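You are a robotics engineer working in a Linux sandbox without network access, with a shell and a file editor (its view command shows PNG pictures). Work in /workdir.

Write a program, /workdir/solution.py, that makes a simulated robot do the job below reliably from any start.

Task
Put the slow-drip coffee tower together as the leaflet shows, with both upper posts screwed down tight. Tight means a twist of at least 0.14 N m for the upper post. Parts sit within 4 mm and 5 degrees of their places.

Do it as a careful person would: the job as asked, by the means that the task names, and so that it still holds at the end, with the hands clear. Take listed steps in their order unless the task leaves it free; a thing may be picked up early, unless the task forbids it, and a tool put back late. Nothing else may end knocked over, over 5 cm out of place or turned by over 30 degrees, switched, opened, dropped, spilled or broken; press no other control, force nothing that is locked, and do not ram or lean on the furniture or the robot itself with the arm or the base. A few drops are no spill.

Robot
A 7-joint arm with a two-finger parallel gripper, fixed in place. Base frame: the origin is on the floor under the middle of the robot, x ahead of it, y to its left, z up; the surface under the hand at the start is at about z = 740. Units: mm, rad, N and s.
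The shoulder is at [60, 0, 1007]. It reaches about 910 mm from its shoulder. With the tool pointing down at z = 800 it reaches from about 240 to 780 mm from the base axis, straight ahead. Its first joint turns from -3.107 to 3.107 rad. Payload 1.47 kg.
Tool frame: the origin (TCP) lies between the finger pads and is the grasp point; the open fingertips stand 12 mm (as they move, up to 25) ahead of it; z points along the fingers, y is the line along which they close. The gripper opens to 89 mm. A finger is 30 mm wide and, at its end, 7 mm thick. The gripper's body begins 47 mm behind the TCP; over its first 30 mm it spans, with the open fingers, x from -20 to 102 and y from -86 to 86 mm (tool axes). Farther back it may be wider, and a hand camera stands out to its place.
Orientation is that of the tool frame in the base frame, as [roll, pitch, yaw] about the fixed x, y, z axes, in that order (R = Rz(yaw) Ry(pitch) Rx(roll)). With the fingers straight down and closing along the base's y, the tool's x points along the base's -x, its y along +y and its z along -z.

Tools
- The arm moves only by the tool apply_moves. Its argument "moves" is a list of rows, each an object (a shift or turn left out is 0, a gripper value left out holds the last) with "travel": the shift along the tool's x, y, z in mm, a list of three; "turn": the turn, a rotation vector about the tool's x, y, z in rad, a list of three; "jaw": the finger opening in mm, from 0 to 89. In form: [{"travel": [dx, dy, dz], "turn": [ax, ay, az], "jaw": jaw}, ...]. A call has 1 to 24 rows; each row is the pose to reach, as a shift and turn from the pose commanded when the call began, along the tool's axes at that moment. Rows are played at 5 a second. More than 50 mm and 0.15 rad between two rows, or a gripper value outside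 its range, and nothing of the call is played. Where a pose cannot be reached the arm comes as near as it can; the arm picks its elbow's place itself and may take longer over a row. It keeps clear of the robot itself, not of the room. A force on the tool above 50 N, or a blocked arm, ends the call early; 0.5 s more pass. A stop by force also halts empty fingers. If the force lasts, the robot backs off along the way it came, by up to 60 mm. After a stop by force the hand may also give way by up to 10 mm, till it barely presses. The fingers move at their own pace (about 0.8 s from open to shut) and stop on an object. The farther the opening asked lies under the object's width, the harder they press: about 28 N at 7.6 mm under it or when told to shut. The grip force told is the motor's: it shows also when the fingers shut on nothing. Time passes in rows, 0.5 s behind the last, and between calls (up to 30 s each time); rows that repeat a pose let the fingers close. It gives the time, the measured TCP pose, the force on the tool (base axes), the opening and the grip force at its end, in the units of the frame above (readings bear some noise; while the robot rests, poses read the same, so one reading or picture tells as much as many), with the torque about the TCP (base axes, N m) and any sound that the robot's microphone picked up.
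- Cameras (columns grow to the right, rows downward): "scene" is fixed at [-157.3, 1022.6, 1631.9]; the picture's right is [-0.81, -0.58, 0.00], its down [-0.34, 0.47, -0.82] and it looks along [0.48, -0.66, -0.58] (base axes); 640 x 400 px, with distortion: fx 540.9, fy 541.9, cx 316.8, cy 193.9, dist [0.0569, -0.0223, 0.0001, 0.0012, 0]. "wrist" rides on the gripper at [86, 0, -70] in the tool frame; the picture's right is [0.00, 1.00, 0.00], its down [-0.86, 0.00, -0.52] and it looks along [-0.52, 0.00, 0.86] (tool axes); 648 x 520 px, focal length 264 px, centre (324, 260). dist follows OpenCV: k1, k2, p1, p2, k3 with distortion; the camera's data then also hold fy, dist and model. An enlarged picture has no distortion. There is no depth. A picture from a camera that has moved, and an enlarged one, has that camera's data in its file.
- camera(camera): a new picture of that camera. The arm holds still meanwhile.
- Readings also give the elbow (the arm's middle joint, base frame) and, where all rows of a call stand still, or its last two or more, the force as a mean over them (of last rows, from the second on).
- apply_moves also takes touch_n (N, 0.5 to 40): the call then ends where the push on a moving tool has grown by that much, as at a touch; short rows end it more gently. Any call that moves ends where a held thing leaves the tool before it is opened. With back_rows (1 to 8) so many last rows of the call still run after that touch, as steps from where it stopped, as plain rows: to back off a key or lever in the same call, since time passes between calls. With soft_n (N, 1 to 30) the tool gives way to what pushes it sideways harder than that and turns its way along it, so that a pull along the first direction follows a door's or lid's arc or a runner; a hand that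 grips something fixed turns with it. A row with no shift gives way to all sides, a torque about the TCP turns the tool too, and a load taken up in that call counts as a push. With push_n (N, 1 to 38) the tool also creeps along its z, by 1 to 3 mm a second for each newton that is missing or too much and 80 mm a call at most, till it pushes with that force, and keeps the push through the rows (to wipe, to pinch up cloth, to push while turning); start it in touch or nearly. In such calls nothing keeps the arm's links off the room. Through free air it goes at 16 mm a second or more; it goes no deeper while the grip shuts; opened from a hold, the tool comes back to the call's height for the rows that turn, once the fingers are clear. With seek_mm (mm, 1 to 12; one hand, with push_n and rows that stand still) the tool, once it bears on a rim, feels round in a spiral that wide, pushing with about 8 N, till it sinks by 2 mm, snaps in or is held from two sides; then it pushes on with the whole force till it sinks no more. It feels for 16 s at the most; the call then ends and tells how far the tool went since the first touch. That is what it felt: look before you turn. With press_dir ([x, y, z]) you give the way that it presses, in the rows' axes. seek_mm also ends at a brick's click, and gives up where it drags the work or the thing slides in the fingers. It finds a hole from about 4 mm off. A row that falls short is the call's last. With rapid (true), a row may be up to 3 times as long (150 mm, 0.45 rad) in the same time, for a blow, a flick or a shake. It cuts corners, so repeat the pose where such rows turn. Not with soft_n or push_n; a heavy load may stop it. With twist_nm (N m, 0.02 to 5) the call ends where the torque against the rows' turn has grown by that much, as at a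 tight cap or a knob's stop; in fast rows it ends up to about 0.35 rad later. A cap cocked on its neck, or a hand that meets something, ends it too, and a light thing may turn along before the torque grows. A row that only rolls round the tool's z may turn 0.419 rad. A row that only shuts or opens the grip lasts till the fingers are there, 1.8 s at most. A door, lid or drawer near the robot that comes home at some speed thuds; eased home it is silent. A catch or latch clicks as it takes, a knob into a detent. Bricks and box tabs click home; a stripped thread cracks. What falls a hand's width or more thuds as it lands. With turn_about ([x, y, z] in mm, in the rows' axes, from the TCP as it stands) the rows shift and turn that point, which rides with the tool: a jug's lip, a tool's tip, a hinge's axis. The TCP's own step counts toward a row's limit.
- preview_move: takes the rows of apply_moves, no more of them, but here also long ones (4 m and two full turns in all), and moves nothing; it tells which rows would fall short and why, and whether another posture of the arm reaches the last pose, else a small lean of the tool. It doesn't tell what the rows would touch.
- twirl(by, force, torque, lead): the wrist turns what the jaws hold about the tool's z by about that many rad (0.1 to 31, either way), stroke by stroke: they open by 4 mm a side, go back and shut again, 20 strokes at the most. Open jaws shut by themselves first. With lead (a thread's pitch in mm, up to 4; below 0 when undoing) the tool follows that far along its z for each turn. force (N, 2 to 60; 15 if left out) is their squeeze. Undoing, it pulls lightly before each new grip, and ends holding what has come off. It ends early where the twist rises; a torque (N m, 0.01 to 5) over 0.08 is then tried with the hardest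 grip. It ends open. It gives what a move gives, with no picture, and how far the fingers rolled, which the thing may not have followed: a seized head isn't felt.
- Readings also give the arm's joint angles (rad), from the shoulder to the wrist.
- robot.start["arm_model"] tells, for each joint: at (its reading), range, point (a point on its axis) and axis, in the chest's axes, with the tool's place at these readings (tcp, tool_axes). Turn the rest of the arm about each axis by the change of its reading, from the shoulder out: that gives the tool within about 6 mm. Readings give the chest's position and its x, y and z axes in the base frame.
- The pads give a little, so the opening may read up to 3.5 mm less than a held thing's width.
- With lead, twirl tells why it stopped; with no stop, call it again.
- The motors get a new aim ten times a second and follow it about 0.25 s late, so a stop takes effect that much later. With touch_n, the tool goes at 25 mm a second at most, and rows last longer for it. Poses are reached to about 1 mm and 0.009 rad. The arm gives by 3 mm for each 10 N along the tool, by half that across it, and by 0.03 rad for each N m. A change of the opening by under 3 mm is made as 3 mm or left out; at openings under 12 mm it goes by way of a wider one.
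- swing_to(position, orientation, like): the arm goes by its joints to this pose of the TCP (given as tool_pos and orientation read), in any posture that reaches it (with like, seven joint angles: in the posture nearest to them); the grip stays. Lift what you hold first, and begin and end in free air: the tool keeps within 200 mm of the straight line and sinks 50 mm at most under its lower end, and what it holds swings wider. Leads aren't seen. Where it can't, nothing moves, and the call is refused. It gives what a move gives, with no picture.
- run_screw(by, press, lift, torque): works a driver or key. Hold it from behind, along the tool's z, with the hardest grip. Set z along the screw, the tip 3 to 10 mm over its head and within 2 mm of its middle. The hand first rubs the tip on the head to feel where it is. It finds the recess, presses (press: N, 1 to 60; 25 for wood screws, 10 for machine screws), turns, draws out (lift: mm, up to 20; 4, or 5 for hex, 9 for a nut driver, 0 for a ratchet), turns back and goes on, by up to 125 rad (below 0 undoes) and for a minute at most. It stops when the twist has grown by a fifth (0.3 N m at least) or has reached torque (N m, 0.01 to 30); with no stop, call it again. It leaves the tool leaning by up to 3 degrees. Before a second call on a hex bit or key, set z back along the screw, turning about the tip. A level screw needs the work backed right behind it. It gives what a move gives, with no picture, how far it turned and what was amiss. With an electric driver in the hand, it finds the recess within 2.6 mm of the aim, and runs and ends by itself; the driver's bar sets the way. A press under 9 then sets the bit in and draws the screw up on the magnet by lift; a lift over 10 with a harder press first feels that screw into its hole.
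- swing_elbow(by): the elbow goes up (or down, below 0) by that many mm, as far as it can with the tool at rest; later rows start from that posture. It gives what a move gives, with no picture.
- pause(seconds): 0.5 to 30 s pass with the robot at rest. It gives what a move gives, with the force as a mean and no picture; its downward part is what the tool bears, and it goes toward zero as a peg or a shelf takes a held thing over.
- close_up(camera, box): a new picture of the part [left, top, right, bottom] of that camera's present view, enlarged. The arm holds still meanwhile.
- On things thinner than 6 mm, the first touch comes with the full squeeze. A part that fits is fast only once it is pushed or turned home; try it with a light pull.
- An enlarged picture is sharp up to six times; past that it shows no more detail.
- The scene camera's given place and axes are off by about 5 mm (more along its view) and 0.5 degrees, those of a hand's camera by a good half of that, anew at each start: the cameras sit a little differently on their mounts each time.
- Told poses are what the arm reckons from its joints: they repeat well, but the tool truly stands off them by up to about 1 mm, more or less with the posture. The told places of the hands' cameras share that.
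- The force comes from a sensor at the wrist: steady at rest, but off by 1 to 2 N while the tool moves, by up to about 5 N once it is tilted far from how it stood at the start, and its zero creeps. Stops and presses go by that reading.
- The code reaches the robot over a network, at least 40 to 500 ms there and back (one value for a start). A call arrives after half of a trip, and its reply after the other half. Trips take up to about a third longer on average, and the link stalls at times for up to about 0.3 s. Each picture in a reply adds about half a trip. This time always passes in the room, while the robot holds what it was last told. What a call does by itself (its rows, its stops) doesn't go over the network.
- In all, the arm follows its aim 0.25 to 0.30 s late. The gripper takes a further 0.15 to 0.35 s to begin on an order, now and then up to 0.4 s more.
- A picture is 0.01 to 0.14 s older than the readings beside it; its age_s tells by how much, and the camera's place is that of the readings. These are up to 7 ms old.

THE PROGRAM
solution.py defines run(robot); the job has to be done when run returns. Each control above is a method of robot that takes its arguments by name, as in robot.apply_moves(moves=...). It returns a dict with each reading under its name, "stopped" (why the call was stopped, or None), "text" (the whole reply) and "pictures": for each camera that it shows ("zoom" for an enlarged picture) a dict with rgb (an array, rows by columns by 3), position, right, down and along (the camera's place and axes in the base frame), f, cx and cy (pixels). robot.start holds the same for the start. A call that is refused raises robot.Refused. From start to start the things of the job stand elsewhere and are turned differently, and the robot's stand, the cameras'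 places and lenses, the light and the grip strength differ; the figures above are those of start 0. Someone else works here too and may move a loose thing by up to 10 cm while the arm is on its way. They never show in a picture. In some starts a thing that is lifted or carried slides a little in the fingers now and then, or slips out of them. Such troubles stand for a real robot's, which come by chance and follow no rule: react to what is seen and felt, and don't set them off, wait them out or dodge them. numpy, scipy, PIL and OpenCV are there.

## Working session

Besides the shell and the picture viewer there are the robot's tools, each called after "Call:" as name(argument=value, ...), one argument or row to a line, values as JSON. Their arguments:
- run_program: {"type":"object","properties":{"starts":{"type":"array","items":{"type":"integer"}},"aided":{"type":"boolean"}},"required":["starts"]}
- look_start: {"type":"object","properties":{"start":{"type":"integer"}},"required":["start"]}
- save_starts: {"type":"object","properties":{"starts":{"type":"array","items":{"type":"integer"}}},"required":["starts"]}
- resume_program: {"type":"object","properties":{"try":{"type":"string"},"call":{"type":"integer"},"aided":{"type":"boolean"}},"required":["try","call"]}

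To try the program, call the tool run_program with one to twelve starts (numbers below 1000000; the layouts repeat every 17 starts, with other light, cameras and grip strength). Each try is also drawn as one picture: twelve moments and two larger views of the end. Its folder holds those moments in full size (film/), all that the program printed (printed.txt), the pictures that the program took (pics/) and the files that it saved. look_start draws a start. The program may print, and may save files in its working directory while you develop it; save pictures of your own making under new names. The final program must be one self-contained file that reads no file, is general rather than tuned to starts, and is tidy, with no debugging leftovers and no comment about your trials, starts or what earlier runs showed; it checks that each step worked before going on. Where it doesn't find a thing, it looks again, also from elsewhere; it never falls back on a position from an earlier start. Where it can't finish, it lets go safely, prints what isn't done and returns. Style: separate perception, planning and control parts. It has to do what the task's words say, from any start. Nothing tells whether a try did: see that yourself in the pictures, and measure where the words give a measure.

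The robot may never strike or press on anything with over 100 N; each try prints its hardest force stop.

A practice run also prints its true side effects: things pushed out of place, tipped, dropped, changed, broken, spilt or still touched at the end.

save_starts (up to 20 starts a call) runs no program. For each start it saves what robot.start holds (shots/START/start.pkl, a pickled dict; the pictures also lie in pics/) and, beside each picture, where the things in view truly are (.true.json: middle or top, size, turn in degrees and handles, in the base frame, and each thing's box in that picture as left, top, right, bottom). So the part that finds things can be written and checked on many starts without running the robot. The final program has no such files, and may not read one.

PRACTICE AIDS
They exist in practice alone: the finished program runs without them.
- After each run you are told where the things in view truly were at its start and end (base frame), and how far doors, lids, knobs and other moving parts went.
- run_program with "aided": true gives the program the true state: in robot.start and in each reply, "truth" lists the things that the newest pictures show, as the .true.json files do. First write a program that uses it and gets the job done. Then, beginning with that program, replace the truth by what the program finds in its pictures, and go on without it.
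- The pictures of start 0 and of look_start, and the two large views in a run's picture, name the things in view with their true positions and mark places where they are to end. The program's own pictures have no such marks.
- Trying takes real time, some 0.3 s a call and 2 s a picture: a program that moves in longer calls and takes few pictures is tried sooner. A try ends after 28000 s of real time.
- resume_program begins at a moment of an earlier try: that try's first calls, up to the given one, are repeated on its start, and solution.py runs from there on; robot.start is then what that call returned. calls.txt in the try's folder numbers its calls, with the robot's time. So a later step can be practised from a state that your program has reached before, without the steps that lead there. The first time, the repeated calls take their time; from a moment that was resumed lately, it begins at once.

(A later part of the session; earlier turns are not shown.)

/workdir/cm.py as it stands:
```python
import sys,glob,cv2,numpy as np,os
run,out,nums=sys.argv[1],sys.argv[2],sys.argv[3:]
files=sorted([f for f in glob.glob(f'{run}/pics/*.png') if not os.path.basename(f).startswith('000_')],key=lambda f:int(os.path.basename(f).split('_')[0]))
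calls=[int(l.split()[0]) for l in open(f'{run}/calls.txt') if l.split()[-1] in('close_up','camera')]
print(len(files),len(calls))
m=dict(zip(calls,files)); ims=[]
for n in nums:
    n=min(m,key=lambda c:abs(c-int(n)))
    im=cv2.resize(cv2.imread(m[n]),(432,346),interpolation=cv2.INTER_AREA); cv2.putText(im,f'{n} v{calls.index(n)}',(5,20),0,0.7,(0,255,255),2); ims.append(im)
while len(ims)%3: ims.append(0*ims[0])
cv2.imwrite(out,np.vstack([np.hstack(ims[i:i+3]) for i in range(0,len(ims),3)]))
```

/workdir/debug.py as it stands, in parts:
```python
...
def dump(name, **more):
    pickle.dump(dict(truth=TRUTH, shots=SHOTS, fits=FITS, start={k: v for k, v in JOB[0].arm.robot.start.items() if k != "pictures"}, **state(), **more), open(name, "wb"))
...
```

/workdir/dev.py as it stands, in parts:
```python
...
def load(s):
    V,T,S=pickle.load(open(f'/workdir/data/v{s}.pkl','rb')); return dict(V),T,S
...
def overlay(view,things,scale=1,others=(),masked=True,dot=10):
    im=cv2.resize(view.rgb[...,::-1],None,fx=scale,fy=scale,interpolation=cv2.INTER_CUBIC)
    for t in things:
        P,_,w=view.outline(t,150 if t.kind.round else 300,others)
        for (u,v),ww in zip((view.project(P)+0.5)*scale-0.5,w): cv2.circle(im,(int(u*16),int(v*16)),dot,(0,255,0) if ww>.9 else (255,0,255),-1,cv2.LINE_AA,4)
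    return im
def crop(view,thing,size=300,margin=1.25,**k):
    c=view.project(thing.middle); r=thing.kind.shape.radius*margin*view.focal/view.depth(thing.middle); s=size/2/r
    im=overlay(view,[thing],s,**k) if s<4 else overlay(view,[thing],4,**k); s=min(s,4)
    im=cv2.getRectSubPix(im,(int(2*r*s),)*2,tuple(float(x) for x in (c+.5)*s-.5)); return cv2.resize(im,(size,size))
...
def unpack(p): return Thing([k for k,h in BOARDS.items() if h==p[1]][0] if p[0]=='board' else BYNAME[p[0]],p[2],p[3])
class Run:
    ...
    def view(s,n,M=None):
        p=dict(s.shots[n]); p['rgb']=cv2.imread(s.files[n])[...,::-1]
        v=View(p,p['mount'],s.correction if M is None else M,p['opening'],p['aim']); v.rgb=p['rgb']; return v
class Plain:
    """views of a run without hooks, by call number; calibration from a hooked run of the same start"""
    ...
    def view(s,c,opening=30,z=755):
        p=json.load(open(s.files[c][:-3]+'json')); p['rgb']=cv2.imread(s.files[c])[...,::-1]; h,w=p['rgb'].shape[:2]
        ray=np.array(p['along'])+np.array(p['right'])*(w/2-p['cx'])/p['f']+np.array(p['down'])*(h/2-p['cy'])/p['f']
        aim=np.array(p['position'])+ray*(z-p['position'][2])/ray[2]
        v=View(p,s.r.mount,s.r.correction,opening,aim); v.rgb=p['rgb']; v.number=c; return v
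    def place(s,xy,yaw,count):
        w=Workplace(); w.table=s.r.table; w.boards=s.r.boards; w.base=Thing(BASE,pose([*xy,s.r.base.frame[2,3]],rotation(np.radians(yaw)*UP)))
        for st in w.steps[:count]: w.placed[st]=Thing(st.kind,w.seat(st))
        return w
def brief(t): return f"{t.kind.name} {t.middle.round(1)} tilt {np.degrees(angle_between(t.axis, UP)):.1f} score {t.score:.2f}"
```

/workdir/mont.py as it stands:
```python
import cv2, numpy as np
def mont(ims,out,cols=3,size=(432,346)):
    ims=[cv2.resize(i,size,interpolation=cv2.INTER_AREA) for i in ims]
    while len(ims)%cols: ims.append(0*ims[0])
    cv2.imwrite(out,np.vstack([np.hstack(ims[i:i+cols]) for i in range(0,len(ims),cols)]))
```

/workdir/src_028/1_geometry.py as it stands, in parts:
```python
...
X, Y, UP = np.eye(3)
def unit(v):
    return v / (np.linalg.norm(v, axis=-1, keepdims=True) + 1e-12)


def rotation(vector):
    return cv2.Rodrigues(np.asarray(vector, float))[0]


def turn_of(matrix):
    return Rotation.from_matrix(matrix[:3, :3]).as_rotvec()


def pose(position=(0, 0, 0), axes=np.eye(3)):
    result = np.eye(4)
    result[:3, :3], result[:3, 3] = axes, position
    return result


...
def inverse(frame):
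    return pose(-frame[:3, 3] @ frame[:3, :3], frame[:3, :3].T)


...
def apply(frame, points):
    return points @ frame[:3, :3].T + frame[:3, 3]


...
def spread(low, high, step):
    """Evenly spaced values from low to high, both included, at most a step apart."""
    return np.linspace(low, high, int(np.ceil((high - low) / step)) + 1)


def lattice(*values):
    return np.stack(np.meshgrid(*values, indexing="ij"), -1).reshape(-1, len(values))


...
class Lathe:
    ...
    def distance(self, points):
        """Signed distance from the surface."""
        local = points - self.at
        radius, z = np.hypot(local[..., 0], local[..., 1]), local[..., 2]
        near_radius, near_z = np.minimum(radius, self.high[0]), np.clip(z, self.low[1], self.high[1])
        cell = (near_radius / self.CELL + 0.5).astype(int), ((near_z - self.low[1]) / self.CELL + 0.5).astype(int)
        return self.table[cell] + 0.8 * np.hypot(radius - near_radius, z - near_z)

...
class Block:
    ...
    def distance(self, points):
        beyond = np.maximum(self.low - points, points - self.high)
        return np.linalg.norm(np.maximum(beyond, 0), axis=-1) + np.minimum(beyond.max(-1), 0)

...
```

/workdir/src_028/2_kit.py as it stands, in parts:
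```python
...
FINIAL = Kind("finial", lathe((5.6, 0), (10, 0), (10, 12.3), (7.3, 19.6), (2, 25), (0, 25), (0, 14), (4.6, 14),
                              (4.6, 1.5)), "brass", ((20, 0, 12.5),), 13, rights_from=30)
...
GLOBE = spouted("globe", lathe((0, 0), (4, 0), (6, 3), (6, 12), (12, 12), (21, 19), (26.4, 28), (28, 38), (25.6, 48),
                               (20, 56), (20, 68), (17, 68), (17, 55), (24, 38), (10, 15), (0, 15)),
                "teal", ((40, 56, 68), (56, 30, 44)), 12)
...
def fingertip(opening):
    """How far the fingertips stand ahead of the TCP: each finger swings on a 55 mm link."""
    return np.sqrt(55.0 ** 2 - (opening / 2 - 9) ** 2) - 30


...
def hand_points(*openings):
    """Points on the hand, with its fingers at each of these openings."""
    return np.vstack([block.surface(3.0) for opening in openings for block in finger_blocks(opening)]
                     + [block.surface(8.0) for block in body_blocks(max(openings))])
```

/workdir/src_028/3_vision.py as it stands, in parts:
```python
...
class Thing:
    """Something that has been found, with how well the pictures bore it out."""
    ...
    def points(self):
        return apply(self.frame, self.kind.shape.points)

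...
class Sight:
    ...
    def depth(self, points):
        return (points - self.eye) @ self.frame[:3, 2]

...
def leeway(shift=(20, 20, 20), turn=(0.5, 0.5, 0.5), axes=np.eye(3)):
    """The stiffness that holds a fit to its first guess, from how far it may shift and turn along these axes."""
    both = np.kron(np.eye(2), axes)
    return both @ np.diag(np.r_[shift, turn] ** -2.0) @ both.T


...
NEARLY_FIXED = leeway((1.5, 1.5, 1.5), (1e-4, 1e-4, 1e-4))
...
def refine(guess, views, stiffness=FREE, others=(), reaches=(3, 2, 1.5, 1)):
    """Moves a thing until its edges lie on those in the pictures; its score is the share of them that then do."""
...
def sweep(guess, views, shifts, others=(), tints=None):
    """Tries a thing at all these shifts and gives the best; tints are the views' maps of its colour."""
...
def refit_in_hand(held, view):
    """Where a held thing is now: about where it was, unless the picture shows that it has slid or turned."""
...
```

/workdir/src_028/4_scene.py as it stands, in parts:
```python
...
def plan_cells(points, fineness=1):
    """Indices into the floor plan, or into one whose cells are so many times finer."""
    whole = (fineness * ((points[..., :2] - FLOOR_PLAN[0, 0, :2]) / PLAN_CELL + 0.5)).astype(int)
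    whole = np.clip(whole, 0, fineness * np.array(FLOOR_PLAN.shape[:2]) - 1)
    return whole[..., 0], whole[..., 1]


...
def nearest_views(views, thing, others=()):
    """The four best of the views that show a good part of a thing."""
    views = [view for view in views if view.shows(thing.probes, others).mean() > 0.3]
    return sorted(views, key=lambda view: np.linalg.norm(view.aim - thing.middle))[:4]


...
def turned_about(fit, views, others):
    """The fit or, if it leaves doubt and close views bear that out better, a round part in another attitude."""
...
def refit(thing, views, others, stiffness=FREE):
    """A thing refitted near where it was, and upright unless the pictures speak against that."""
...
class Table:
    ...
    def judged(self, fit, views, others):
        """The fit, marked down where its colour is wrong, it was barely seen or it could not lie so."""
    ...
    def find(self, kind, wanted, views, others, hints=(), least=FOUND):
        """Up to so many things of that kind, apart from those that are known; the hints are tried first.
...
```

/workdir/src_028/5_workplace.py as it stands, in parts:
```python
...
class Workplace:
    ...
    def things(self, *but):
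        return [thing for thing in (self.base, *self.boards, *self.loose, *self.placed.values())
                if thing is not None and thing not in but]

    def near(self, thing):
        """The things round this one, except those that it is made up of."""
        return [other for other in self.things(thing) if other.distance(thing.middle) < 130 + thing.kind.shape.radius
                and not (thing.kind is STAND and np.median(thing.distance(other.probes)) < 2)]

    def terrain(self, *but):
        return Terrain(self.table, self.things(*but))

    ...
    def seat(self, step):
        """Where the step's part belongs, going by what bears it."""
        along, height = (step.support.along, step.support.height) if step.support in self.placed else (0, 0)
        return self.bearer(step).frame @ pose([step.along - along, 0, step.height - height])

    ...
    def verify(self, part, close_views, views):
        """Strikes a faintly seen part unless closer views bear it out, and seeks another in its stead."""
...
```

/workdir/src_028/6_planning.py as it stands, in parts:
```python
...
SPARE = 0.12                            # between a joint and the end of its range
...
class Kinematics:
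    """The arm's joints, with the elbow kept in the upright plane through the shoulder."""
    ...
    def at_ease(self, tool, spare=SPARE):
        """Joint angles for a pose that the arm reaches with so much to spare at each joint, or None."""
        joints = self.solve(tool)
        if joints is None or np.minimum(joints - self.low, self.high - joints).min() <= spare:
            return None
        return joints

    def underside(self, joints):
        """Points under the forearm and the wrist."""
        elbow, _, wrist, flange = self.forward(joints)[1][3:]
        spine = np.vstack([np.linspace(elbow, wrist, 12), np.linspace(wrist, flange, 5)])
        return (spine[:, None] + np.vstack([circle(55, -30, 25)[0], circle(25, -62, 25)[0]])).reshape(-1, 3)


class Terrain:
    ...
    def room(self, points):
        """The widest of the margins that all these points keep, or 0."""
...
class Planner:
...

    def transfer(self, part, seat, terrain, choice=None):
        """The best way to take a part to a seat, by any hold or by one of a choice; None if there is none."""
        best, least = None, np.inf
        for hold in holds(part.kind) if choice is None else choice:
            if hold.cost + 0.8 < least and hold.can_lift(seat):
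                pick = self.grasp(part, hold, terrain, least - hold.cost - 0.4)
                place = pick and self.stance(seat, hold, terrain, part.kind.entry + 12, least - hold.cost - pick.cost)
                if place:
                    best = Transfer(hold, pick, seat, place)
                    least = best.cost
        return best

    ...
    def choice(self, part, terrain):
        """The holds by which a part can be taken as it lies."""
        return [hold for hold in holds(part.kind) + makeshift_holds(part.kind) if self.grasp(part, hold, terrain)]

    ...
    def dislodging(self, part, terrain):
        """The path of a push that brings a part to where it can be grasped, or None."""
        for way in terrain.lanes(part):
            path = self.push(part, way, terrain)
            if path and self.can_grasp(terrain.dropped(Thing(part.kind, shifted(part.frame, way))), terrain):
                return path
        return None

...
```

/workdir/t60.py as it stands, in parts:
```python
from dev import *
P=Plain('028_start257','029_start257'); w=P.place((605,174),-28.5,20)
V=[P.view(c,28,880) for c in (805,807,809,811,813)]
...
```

View /workdir/tmp/m.png

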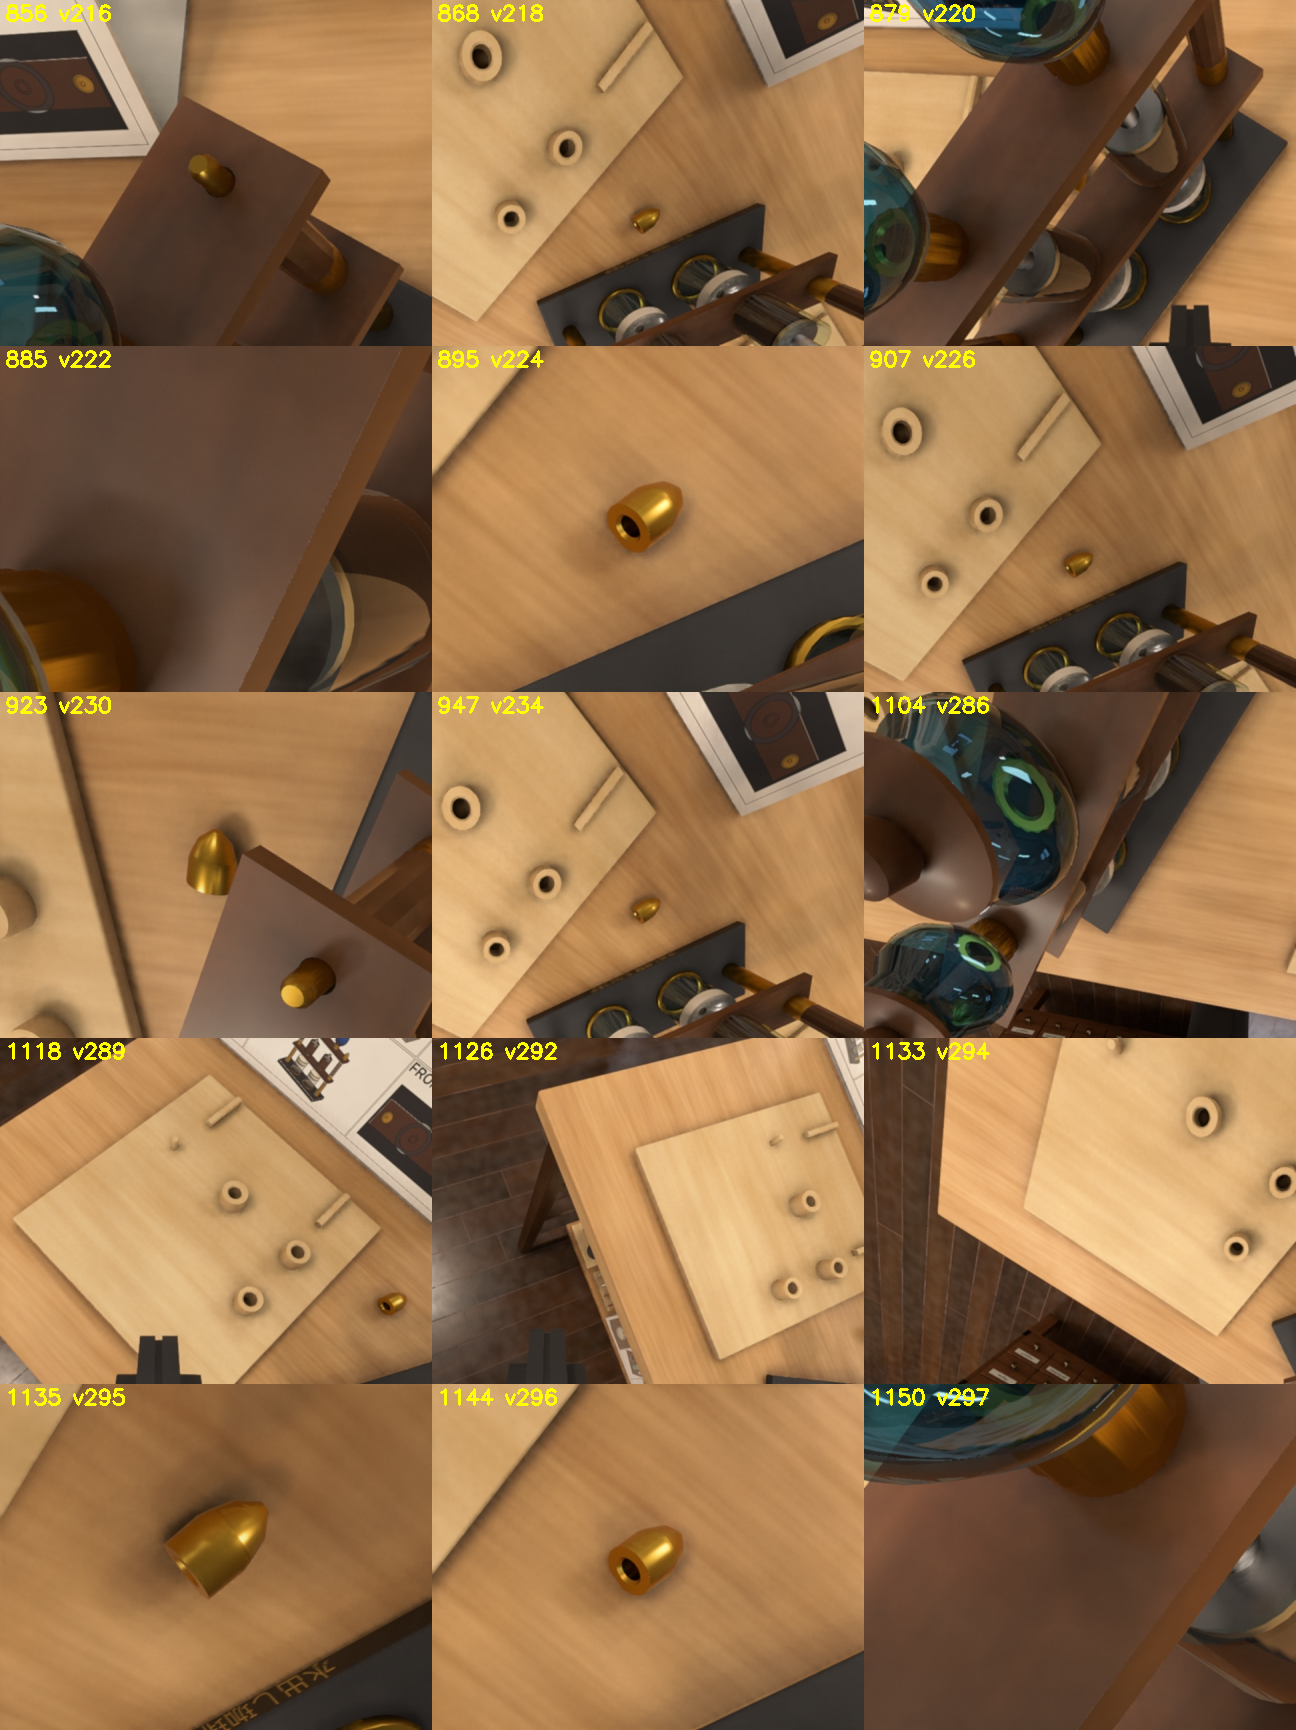

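```bash
cd /workdir && awk '$2>1900 && $2<2150 {printf "%s:%d%s ",$1,$2,($4=="close_up"?"C":($4=="twirl"?"TW":($4=="swing_to"?"s":"")))}' runs/028_start257/calls.txt; echo; cat > t61.py <<'E'
from dev import *
P=Plain('028_start257','029_start257'); w=P.place((603.6,172.8),-28.6,20)
st=[s for s in w.steps if s.kind is FINIAL and s.along==108][0]; on=w.placed.pop(st)
pl=Planner(Kinematics(P.r.start))
t=time.time(); tr=pl.transfer(on,w.seat(st),w.terrain()); print('on stud',tr and (tr.hold.frame[:3,3],tr.hold.frame[:3,2],tr.pick.tuck,tr.pick.tool[:3,2],fingertip(20)),time.time()-t)
V=[P.view(c,0) for c in (1135,1144,868,923)]
f=w.table.find(FINIAL,1,V,w.things())[0]; print(brief(f),apply(inverse(w.base.frame),f.middle),f.axis); w.loose=[f]
pickle.dump(f.frame,open('tmp/f257.pkl','wb'))
T=w.terrain(f)
t=time.time(); print('transfer',pl.transfer(f,w.seat(st),T),time.time()-t)
t=time.time(); print('choice',len(pl.choice(f,T)),time.time()-t)
t=time.time(); p=pl.dislodging(f,T); print('push',p and ([x[:3,3] for x in p],p[0][:3,:3]),time.time()-t)
print([f.distance(apply(x,hand_points(0))).min() for x in p])
V=[P.view(c,0) for c in (1135,1144,1150,1153)]
f.score=0; w.verify(f,V,[]); print([brief(x) for x in w.loose])
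E
python3 t61.py
```

```text
814:1900 815:1904 816:1904C 817:1906 818:1910 819:1911 820:1913 821:1913C 822:1916 823:1917 824:1919 825:1921 826:1923 827:1925 828:1930 829:1932 830:1936 831:1936C 832:1939 833:1941 834:1942 835:1942C 836:1944 837:1946 838:1947s 839:1948s 840:1951 841:1951C 842:1955 843:1956 844:1957C 845:1960 846:1962 847:1963 848:1963C 849:1965 850:1968 851:1970 852:1972 853:1972C 854:1974 855:1975 856:1975C 857:1978 858:1979C 859:2010 860:2012 861:2018 862:2021 863:2025 864:2027 865:2029 866:2033 867:2038 868:2039C 869:2042 870:2044 871:2045 872:2045C 873:2047 874:2049 875:2051 876:2053 877:2055s 878:2056s 879:2056C 880:2058 881:2060 882:2061 883:2062C 884:2077 885:2078C 886:2080 887:2082 888:2082C 889:2084 890:2087 891:2089 892:2090s 893:2091s 894:2093 895:2093C 896:2095 897:2099 898:2100 899:2101C 900:2121 901:2126 902:2130 903:2132 904:2134 905:2138 906:2143 907:2143C 908:2146 909:2148 910:2149 911:2149C 
on stud (array([-0.  ,  0.  , 28.99]), array([ 0.,  0., -1.]), 0, array([ 0.,  0., -1.]), np.float64(24.99090833947008)) 5.048727035522461
finial [683.5 260.7 749.4] tilt 89.4 score 0.47 [ 28.07 115.42   9.06] [ 0.96 -0.29  0.01]
transfer None 2.419896125793457
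choice 0 4.910905838012695
push ([array([626.31, 286.77, 845.9 ]), array([658.25, 254.83, 779.87]), array([675.93, 272.51, 779.87])], array([[ 0.58, -0.71,  0.4 ],
       [-0.58, -0.71, -0.4 ],
       [ 0.56,  0.  , -0.83]])) 22.26049494743347
[np.float64(63.376209053946454), np.float64(1.6007810593582121), np.float64(-2.6500000000000004)]
[]
```

```bash
cd /workdir && cat > t62.py <<'E'
from dev import *
P=Plain('028_start257','029_start257'); w=P.place((603.6,172.8),-28.6,20)
st=[s for s in w.steps if s.kind is FINIAL and s.along==108][0]; on=w.placed.pop(st)
pl=Planner(Kinematics(P.r.start))
f=Thing(FINIAL,pickle.load(open('tmp/f257.pkl','rb'))); w.loose=[f]; T=w.terrain(f)
print('surr',[(d,w.table.surroundings[plan_cells(f.middle+d*X)].round()) for d in range(0,120,15)])
o=Planner.reaches; cnt=Counter()
def r(self,tool,terrain,spare=SPARE):
    j=self.kinematics.at_ease(tool,spare); k='ik' if j is None else ('under' if terrain.room(self.kinematics.underside(j))<8 else 'ok'); cnt[k]+=1
    if cnt[k]<4: print(k,tool[:3,2],j)
    return k=='ok'
Planner.reaches=r
print(len(pl.choice(f,T)),cnt)
V=[P.view(c,0) for c in (1135,1144,1150,1153)]; o=w.near(f); vs=nearest_views(V,f,o); print([v.number for v in vs])
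s=turned_about(refit(f,vs,o),vs,o); print(brief(s),[refine(s,[v],NEARLY_FIXED,o,(3,2,1)).score for v in vs],brief(w.table.judged(s,vs,o)), s.points[:,2].min()-w.table.height)
mont([crop(v,s,others=o) for v in V],'tmp/m.png',4,(300,300))
E
python3 t62.py
```

```text
surr [(0, np.float64(0.0)), (15, np.float64(0.0)), (30, np.float64(0.0)), (45, np.float64(0.0)), (60, np.float64(0.0)), (75, np.float64(0.0)), (90, np.float64(0.0)), (105, np.float64(0.0))]
ik [-0.24  0.07 -0.97] None
ik [-0.24  0.07 -0.97] None
ik [-0.24  0.07 -0.97] None
under [ 0.01 -0.   -1.  ] [ 0.41  0.87  0.    1.25 -0.01  1.01  0.71]
under [ 0.01 -0.   -1.  ] [ 0.41  0.87  0.    1.25 -0.01  1.01  0.71]
under [-0.07 -0.25 -0.97] [ 0.48  1.15  0.    0.73 -0.2   1.44  0.82]
0 Counter({'under': 209, 'ik': 66})
[1150, 1153, 1135, 1144]
finial [683.5 260.6 749.3] tilt 89.4 score 0.43 [0.04423645870825067, 0.07694776014751382, 0.7664923965056086, 0.7810769779739146] finial [683.5 260.6 749.3] tilt 89.4 score 0.43 -1.1128252000640941
```

View /workdir/tmp/m.png

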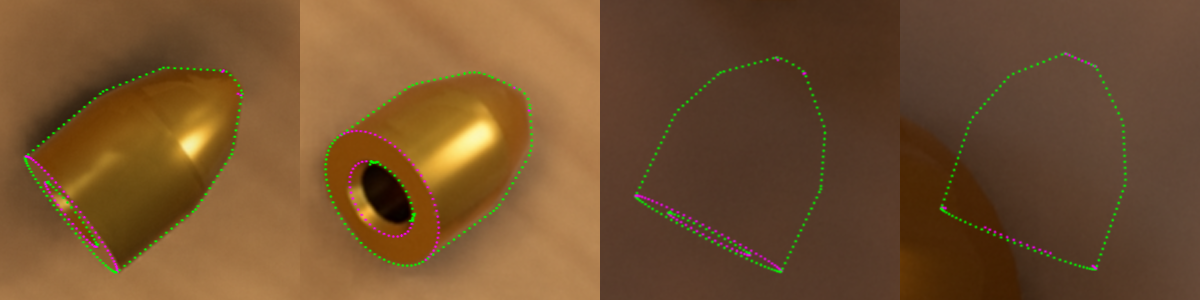

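```bash
cd /workdir && awk '$2>440 && $2<900 {printf "%s:%d%s ",$1,$2,($4=="close_up"?"C":($4=="twirl"?"TW":($4=="swing_to"?"s":"")))}' runs/028_start254/calls.txt; echo; echo; awk '$2>1650  && $4=="close_up"{printf "%s:%d ",$1,$2}' runs/028_start248/calls.txt; echo; for s in $(seq 248 259); do awk '$4=="twirl"{printf "%d ",$2-t} {t=$2}END{printf "| "}' runs/028_start$s/calls.txt; done
```

```text
240:441 241:444 242:445 243:447 244:447C 245:449 246:451 247:452 248:452C 249:453C 250:455 251:456 252:457C 253:458 254:461 255:462 256:464 257:464C 258:467 259:471 260:472s 261:473s 262:473C 263:476 264:478 265:478C 266:481 267:483 268:485 269:486 270:487 271:492 272:492C 273:494 274:494C 275:495C 276:497 277:498 278:499C 279:500 280:505 281:506 282:508 283:508C 284:509 285:511 286:514 287:514C 288:516 289:516C 290:520 291:522 292:523 293:525 294:526 295:529 296:530 297:531 298:533 299:533C 300:536 301:536C 302:537C 303:539 304:540 305:540C 306:541 307:544 308:545 309:547 310:551 311:551C 312:552 313:553 314:558 315:620TW 316:665TW 317:666 318:668 319:670 320:671 321:673 322:673C 323:674 324:674C 325:676 326:677 327:682 328:684 329:684C 330:686 331:686C 332:690 333:691 334:693 335:694 336:695 337:698 338:700 339:700C 340:703 341:703C 342:703C 343:705 344:707 345:707C 346:708 347:711 348:712 349:730 350:732 351:736 352:736C 353:737 354:740 355:744 356:744C 357:747 358:749 359:750 360:750C 361:751 362:753 363:754s 364:755s 365:756 366:758 367:758C 368:760 369:761s 370:762s 371:763s 372:765s 373:767 374:768s 375:769s 376:770C 377:773 378:776 379:780 380:844TW 381:888TW 382:889 383:891 384:892 385:894 386:896 387:896C 388:898 389:898C 

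708:1652 709:1653 712:1657 720:1671 724:1676 725:1677 729:1684 737:1701 740:1710 742:1714 744:1718 746:1722 749:1756 752:1762 755:1767 759:1774 761:1779 763:1782 768:1790 770:1794 772:1797 775:1803 778:1807 782:1815 785:1840 789:1847 797:1867 799:1870 800:1871 803:1875 808:1885 814:1904 816:1907 823:1922 827:1927 828:1927 833:1937 838:1947 844:1961 846:1963 854:1978 856:1981 857:1981 860:1986 865:1994 870:2004 872:2006 881:2023 885:2029 886:2029 889:2034 894:2042 896:2046 898:2050 900:2053 902:2056 904:2059 
61 54 62 44 | 63 66 62 54 | 62 34 62 43 | 62 42 62 43 | 64 34 62 44 | 62 44 63 44 | 62 44 63 44 | 63 52 62 64 | 62 44 63 43 | 62 59 42 62 72 | 62 53 62 83 | 62 44 61 43 | 
```

```bash
cd /workdir && python3 cm.py runs/028_start254 tmp/m1.png 331 339 341 342 345 352; python3 cm.py runs/028_start248 tmp/m2.png 712 725 729 737 740 785; python3 -c "
import cv2,numpy as np
cv2.imwrite('tmp/m.png',np.vstack([cv2.imread('tmp/m1.png'),cv2.imread('tmp/m2.png')]))"; grep -h -B6 -A3 "SEEK" runs/027_start242/log.txt | cut -c1-250
```

```text
195 195
228 228
[416 81 c222]     carried 241 left 97 z 884 6s
[422 82 c227]     measure base [61, 62] d [0.33 0.08 0.29] [ 0.  -0.  -0.2] score 0.46
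[422 82 c228]     hand 63 d [-0.85 -0.63  0.42] [ 0.1  0.6 -0. ] score 0.71
[427 82 c231]     hand 64 d [-0.5   0.69  0.21] [0.  0.1 0. ] score 0.72
[432 82 c234]     lower from [ 0.05 -0.11 18.56] to [ 0.15  0.19 10.36] calls 2 20.0
[449 82 c235]   NOTE: None ['the tool went since the first touch: [-4.0, -6.3, -0.2]'] [-2.8, 2.2, 4.8] [411.6, 240.4, 901.9] 20.0
[449 82 c235]     SEEK 10.0 to [-4.55 -6.71  3.26] 20.0
[455 82 c238] TROUBLE a post does not sit right [413.5 238.2 984.4] 31.7
[472 86 c249] review 2 views 66-69 base [483.82 321.02 740.14] mount [-0.98  2.25 -4.98] missing []
[472 86 c249]     new post [411.8 240.6 886.1] tilt 0.0 score 0.00
```

View /workdir/tmp/m.png

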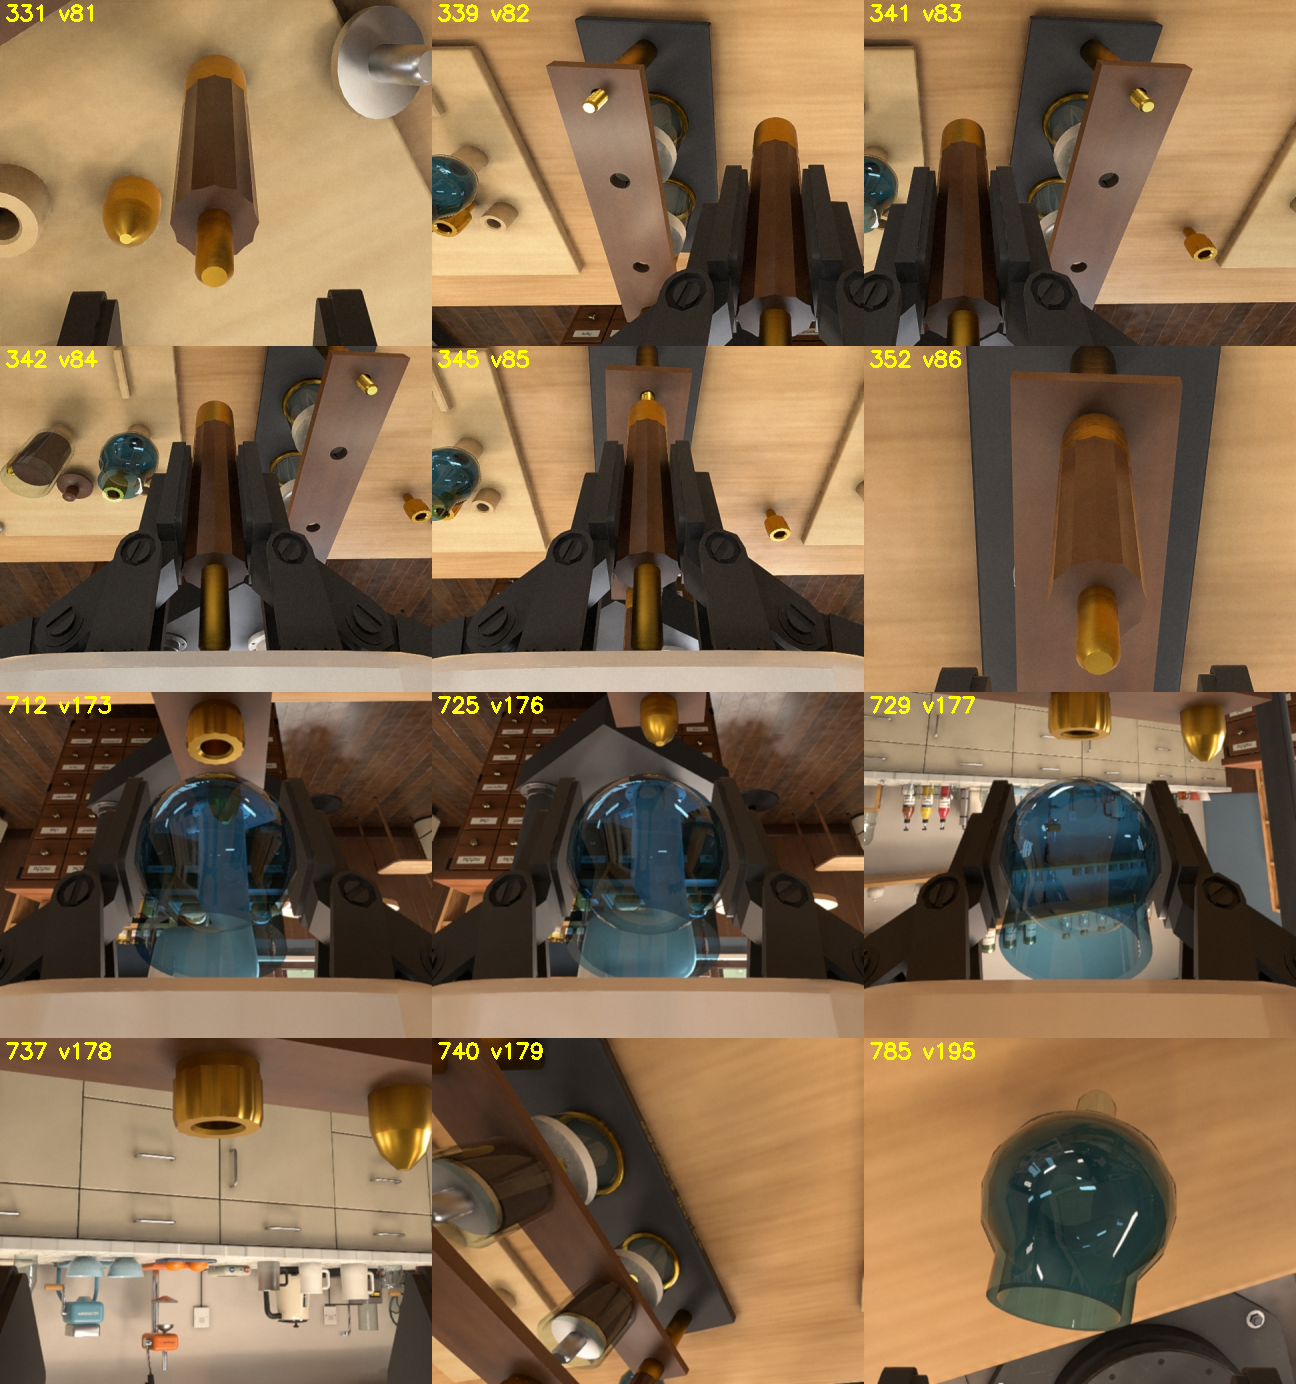

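```bash
cd /workdir && awk '$2>1600 && $2<1705 {printf "%s:%d%s ",$1,$2,($4=="close_up"?"C":($4=="twirl"?"TW":($4=="swing_to"?"s":"")))}' runs/028_start248/calls.txt; echo; sed -n '/STEP globe/,/STEP lid/p' runs/029_start248/log.txt | cut -c1-170; cat > t63.py <<'E'
from dev import *
P=Plain('028_start248','029_start248')
cs=[c for c in P.calls if 680<c<712]; print(cs)
ims=[]
for c in (709,712,725,729):
    v=P.view(c,54,900); res=[]
    for deg in range(-90,91,10):
        ax=rotation(np.radians(deg)*Y)@rotation(np.pi*Y)
        g=Thing(GLOBE,v.tool@pose([0,0,10]-ax[:,2]*38,ax)); v.aim=g.middle; v.scale=v.focal/v.depth(g.middle)
        g=sweep(g,[v],lattice(spread(-15,15,1),[0],spread(-12,12,2))@v.tool[:3,:3].T)
        g=refine(g,[v],leeway((5,0.5,5),(0.005,0.1,0.005),v.tool[:3,:3]),(),(3,2,1.5,1,.7)); h=inverse(v.tool)@g.frame
        res.append((g.score,round(np.degrees(np.arctan2(-h[0,2],-h[2,2]))),apply(h,38*UP).round(1),g))
    res.sort(key=lambda r:-r[0]); print(c,'tool z',v.tool[:3,2],[(round(r[0],2),r[1],r[2]) for r in res[:7]],res[0][3].axis)
    ims.append(overlay(v,[res[0][3]],dot=25))
mont(ims,'tmp/m.png',2,(600,480))
E
python3 t63.py
```

```text
674:1600 675:1601 676:1602C 677:1604 678:1604C 679:1608 680:1610 681:1612 682:1613 683:1615 684:1617 685:1620 686:1620C 687:1622 688:1622C 689:1623C 690:1625 691:1627 692:1627C 693:1629 694:1631 695:1633 696:1634C 697:1635 698:1638 699:1639 700:1642 701:1643 702:1645 703:1647 704:1647C 705:1649 706:1651 707:1652 708:1652C 709:1653C 710:1655 711:1657 712:1657C 713:1659 714:1661 715:1663 716:1666 717:1667 718:1669 719:1671 720:1671C 721:1673 722:1675 723:1676 724:1676C 725:1677C 726:1679 727:1682 728:1684 729:1684C 730:1686 731:1690 732:1691 733:1693 734:1695 735:1697 736:1701 737:1701C 
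[1617 321 c687] STEP globe -45.0
[1617 322 c687]   take globe [334.2 567.3 790. ] tilt 0.0 score 0.72 costs 1.3 0.5 0.5 foot [-0.    0.   49.11] ax [ 0.  0. -1.]
[1628 323 c693]     measure globe [169, 170] d [-0.03 -0.27  0.14] [ 0. -0.  0.] score 0.84
[1635 323 c696]     taken 53.7
[1639 323 c698]     carried 75 left 133 z 869 4s
[1647 323 c703]     measure valve [171, 172] d [ 0.36  0.61 -0.16] [ 0. -0. -0.] score 0.76
[1647 324 c704]     hand 173 d [-0.13  0.78  1.07] [ 0.1  0.4 -0. ] score 0.78
[1652 324 c707]     hand 174 d [-0.21 -0.33 -0.21] [-0.   0.3 -0. ] score 0.75
[1658 324 c709]     lower from [ 0.1   0.56 19.17] to [0.5  0.56 0.37] calls 1 53.7
[1663 324 c712]     seated True d [-0.05 -0.26 -0.  ] [-0.  0.  0.] score 0.80
[1663 324 c712] STEP globe 45.0
[1663 333 c712]   take globe [661.1 174.5 776.9] tilt 100.3 score 0.62 costs 4.1 1.0 2.2 foot [-27.     0.    18.11] ax [1. 0. 0.]
[1684 333 c719]     measure globe [176, 177] d [-0.1   0.05  0.28] [ 0.2  0.4 -0.3] score 0.81
[1691 333 c722]     taken 55.2
[1695 333 c724]     carried 113 left 226 z 860 4s
[1704 334 c730]     measure valve [178, 179] d [-0.38  0.51  0.01] [-0. -0. -0.] score 0.78
[1704 334 c731]     hand 180 d [-0.08  0.04 -0.07] [-0.  -0.1 -0. ] score 0.75
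[1717 335 c738]     hand 181 d [ 0.14 -0.04  0.13] [-0. -0. -0.] score 0.77
[1723 335 c740]     lower from [ 0.05 -0.15 19.12] to [0.05 0.05 0.22] calls 1 55.2
[1727 335 c743]     seated True d [-0.25  0.2  -0.07] [ 0. -0. -0.] score 0.80
[1727 335 c743] STEP lid -45.0
[686, 688, 689, 692, 696, 704, 708, 709]
709 tool z [-0.27 -0.26 -0.93] [(0.48, -56, array([2.4, 0.1, 2.1])), (0.48, -50, array([-15. ,   0.3,  16.9])), (0.46, -71, array([-13.9,   0.1,  10.2])), (0.45, 52, array([-1.9, -0.1,  0.1])), (0.45, 18, array([-1.4,  0.1, -1.3])), (0.44, -9, array([-13.3,   0. ,  -2. ])), (0.44, -40, array([-2. ,  0.1, 12. ]))] [0.7  0.68 0.21]
712 tool z [-0.27 -0.26 -0.93] [(0.53, -52, array([-11.2,   0. ,   8.5])), (0.53, 7, array([-6.3,  0.2,  0.9])), (0.5, -42, array([-7.5,  0.1,  6.9])), (0.5, 92, array([-7.8,  0.1,  7. ])), (0.49, 20, array([-1.4,  0.1, -1.4])), (0.47, -58, array([-13.9,   0.2,   8.3])), (0.47, 51, array([-8.8,  0. , -2.3]))] [0.69 0.67 0.28]
725 tool z [-0.27 -0.25 -0.93] [(0.56, -53, array([-5.3,  0. ,  5. ])), (0.52, -1, array([-6.8,  0.2,  1.1])), (0.52, 49, array([-6.9,  0.3,  4.2])), (0.51, -9, array([-3.3, -0.1, -2.3])), (0.47, -69, array([-13.9,  -0.1,   9.6])), (0.47, -37, array([12.3,  0.1,  0.6])), (0.46, -93, array([-14.8,   0.3,  -1.1]))] [0.7  0.67 0.26]
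729 tool z [-0.69  0.22 -0.69] [(0.55, 1, array([-1.5, -0.2, -1.2])), (0.52, -58, array([-8.3,  0.1,  6.7])), (0.52, 6, array([-0.8, -0.2, -1.7])), (0.48, -90, array([-9.7, -0.1, -3.3])), (0.47, -20, array([-10.4,  -0.1,   2.4])), (0.47, -42, array([11. , -0. , -0.2])), (0.46, 52, array([-7. ,  0.1,  4.9]))] [ 0.68 -0.22  0.7 ]
```

View /workdir/tmp/m.png

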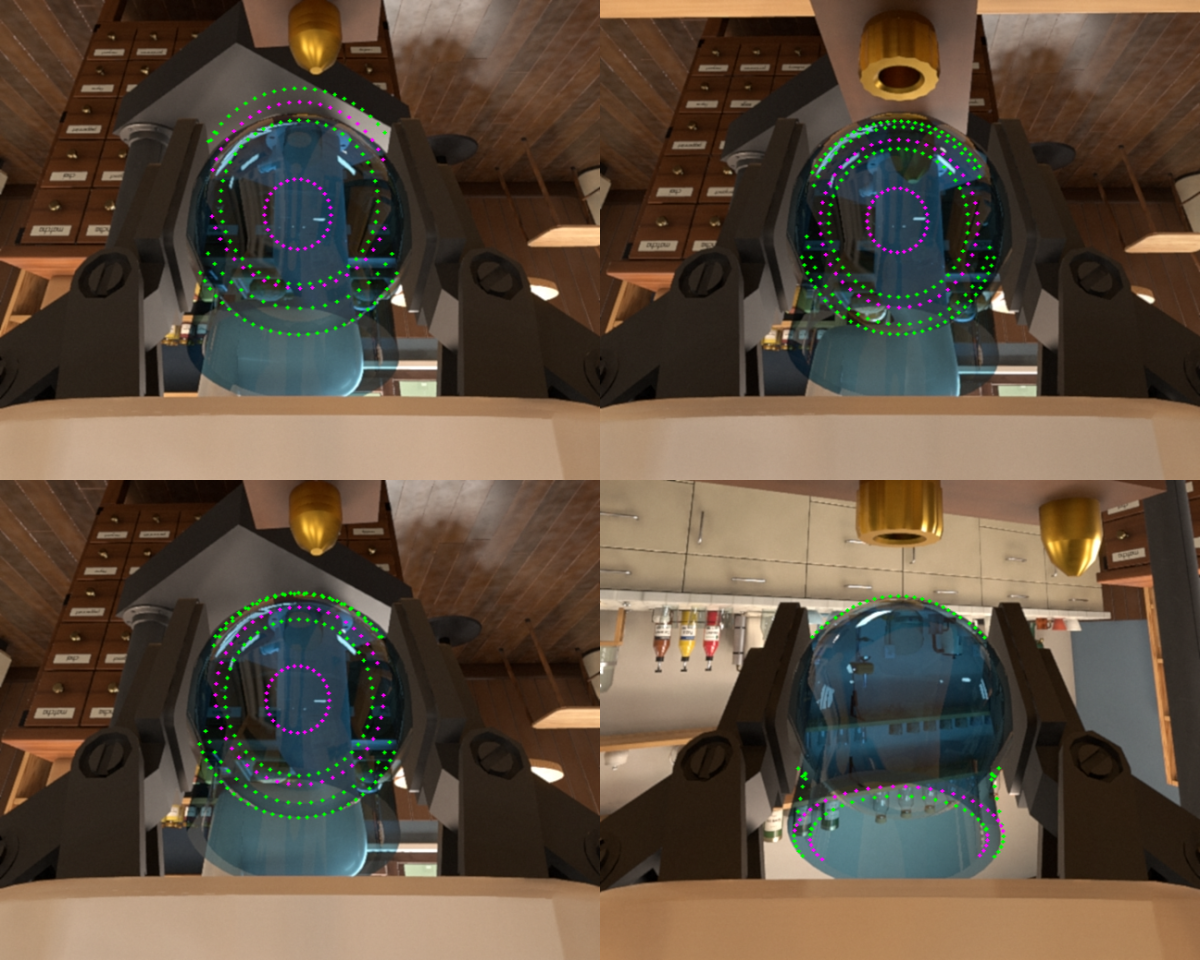

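```bash
cd /workdir && cat > t64.py <<'E'
from dev import *
P=Plain('028_start248','029_start248')
ims=[]; h=pose([0,0,49.11],rotation(np.pi*Y))
def d(h): return round(np.degrees(np.arctan2(-h[0,2],-h[2,2]))),apply(h,38*UP).round(1)
for c in (689,692,696,709,712,725):
    v=P.view(c,53.7,900); g=Thing(GLOBE,v.tool@h); v.aim=g.middle; v.scale=v.focal/v.depth(g.middle)
    s0=refine(g,[v],NEARLY_FIXED,(),(3,2,1,.7)).score
    g=refit_in_hand(g,v); h=inverse(v.tool)@g.frame; print(c,v.tool[:3,2],v.tool[:3,3],d(h),round(g.score,2),round(s0,2))
    ims.append(overlay(v,[g],dot=25))
mont(ims,'tmp/m.png',3,(500,400))
E
python3 t64.py
```

```text
689 [ 0.01  0.   -1.  ] [ 355.76  313.13 1008.97] (0, array([-0.6,  0.1,  0.1])) 0.77 0.38
692 [ 0. -0. -1.] [428.27 381.65 988.48] (31, array([ 3.3,  0.1, -7.7])) 0.56 0.56
696 [-0.27 -0.26 -0.93] [426.97 380.26 985.13] (31, array([ 3.3,  0.1, -7.8])) 0.47 0.47
709 [-0.27 -0.26 -0.93] [ 390.97  345.82 1005.52] (31, array([ 3.3,  0.2, -7.8])) 0.48 0.5
712 [-0.27 -0.26 -0.93] [427.18 380.9  984.72] (31, array([ 3.3,  0.2, -7.8])) 0.49 0.49
725 [-0.27 -0.25 -0.93] [ 391.46  346.47 1005.42] (31, array([ 3.2,  0.2, -7.9])) 0.44 0.49
```

View /workdir/tmp/m.png

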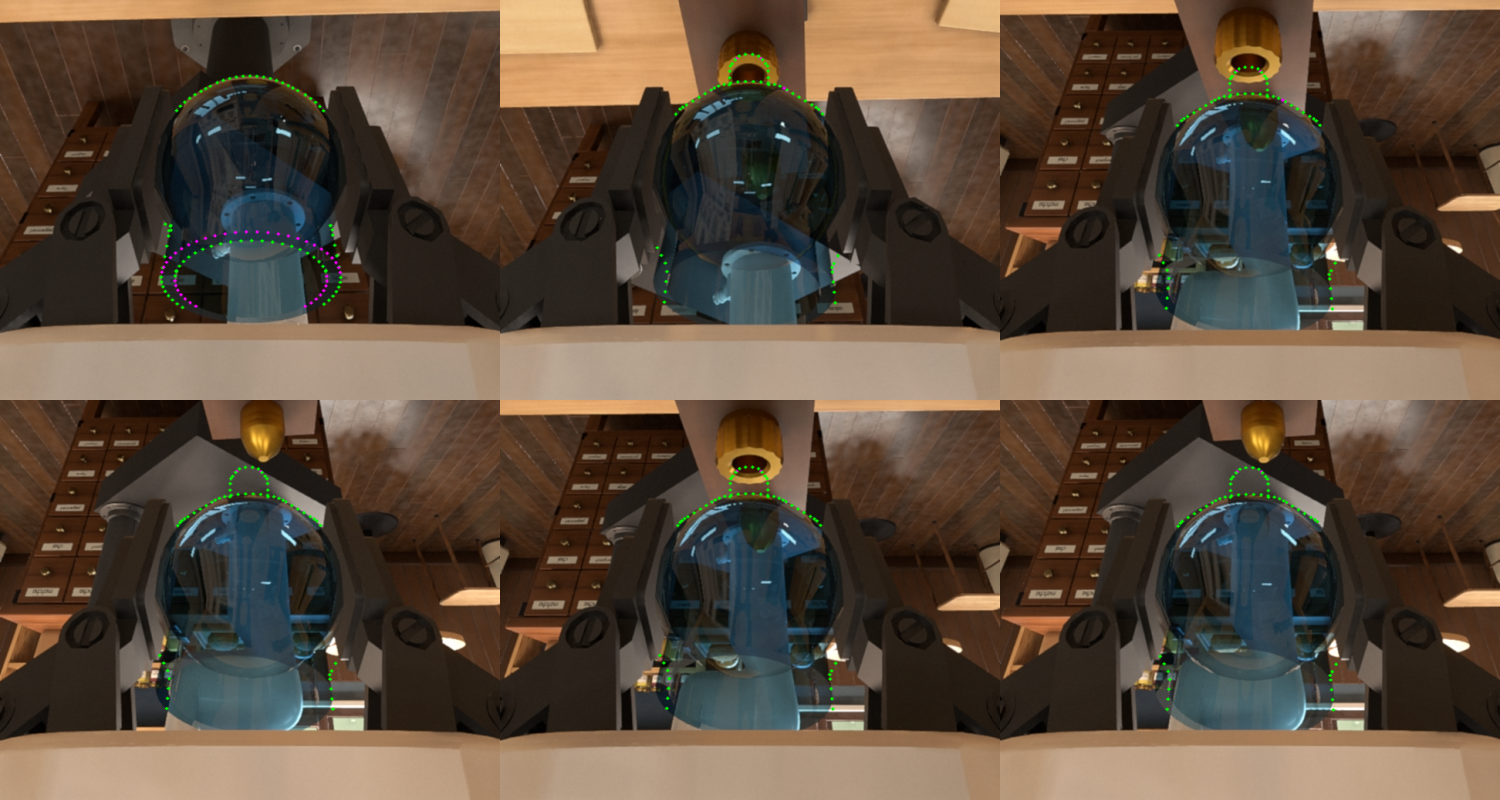

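```bash
cd /workdir && nproc && ls runs | sed 's/_.*//' | sort | uniq -c | tail -9 | tr '\n' ' '; cat > t65.py <<'E'
from dev import *
from multiprocessing import Pool
def one(d):
    try: r=Run(d)
    except Exception as e: return []
    out=[]
    for f in r.fits:
        if f[0]!='hand' or f[1][0]>=len(r.files): continue
        seen,held=unpack(f[2]),unpack(f[3][0]); far=np.linalg.norm(seen.points-held.points,axis=1).max()
        if far<2.5: continue
        v=r.view(f[1][0]); ax=v.tool[:3,:3]; ray=unit(held.middle-v.eye)
        snug=leeway((0.7,0.5,0.05),(0.005,0.02,0.005),np.c_[np.cross(ax[:,1],ray),ax[:,1],ray])
        a=refine(held,[v],snug,(),(3,2,1,.7)).score; b=refine(held,[v],snug,(),(1,.7)).score
        out.append((held.kind.name,d,f[1][0],round(far,1),round(np.degrees(turn_of(seen.frame@inverse(held.frame))@ax)[1]),((seen.middle-held.middle)@ax)[[0,2]].round(),round(a,2),round(b,2),round(seen.score,2)))
    return out
ds=[os.path.basename(d) for d in sorted(glob.glob('runs/02[3-9]_*')) if os.path.exists(d+'/end.pkl') and os.path.exists(d+'/pics')]
with Pool(4) as p: R=sorted(sum(p.map(one,ds),[]),key=lambda r:(r[0],r[3]))
print(len(ds),len(R))
for r in R:
    if r[3]>3.5: print(r[0][:4],r[1].replace('_start',':'),*r[2:])
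E
python3 t65.py
```

```text
2
      1 021      12 022      12 023      12 024      12 025      12 026      12 027      12 028       4 029 28 39
cyli 026:225 107 4.7 0 [-1.  4.] 0.44 0.43 0.77
cyli 026:232 104 4.7 0 [-1.  5.] 0.46 0.38 0.77
cyli 029:254 105 6.2 0 [-1.  6.] 0.41 0.4 0.72
cyli 026:231 163 49.2 -66 [-5.  2.] 0.17 0.18 0.66
cyli 029:248 104 54.3 -78 [-3.  2.] 0.12 0.12 0.57
fini 029:251 147 40.1 29 [14. 29.] 0.5 0.47 0.7
fini 029:251 148 59.1 -72 [-40.   4.] 0.13 0.13 0.46
lid 029:248 194 4.2 0 [0. 4.] 0.53 0.52 0.83
serv 026:232 39 4.3 0 [-1.  4.] 0.46 0.39 0.64
serv 026:225 43 6.2 0 [-0.  6.] 0.32 0.32 0.58
serv 029:254 45 15.1 -3 [-7. 12.] 0.26 0.23 0.61
shel 027:238 56 7.8 2 [-0.  2.] 0.35 0.35 0.83
shel 029:248 74 7.8 -2 [-0.  3.] 0.34 0.34 0.68
shel 026:228 157 8.1 2 [1. 3.] 0.36 0.37 0.81
valv 026:231 238 3.6 1 [-3.  2.] 0.76 0.76 0.75
valv 026:230 159 3.7 2 [-2.  2.] 0.75 0.75 0.77
valv 027:245 143 3.7 1 [-1.  3.] 0.8 0.8 0.77
valv 027:245 183 4.3 1 [-3.  3.] 0.69 0.66 0.73
valv 026:233 204 4.6 2 [-2.  3.] 0.78 0.78 0.77
```

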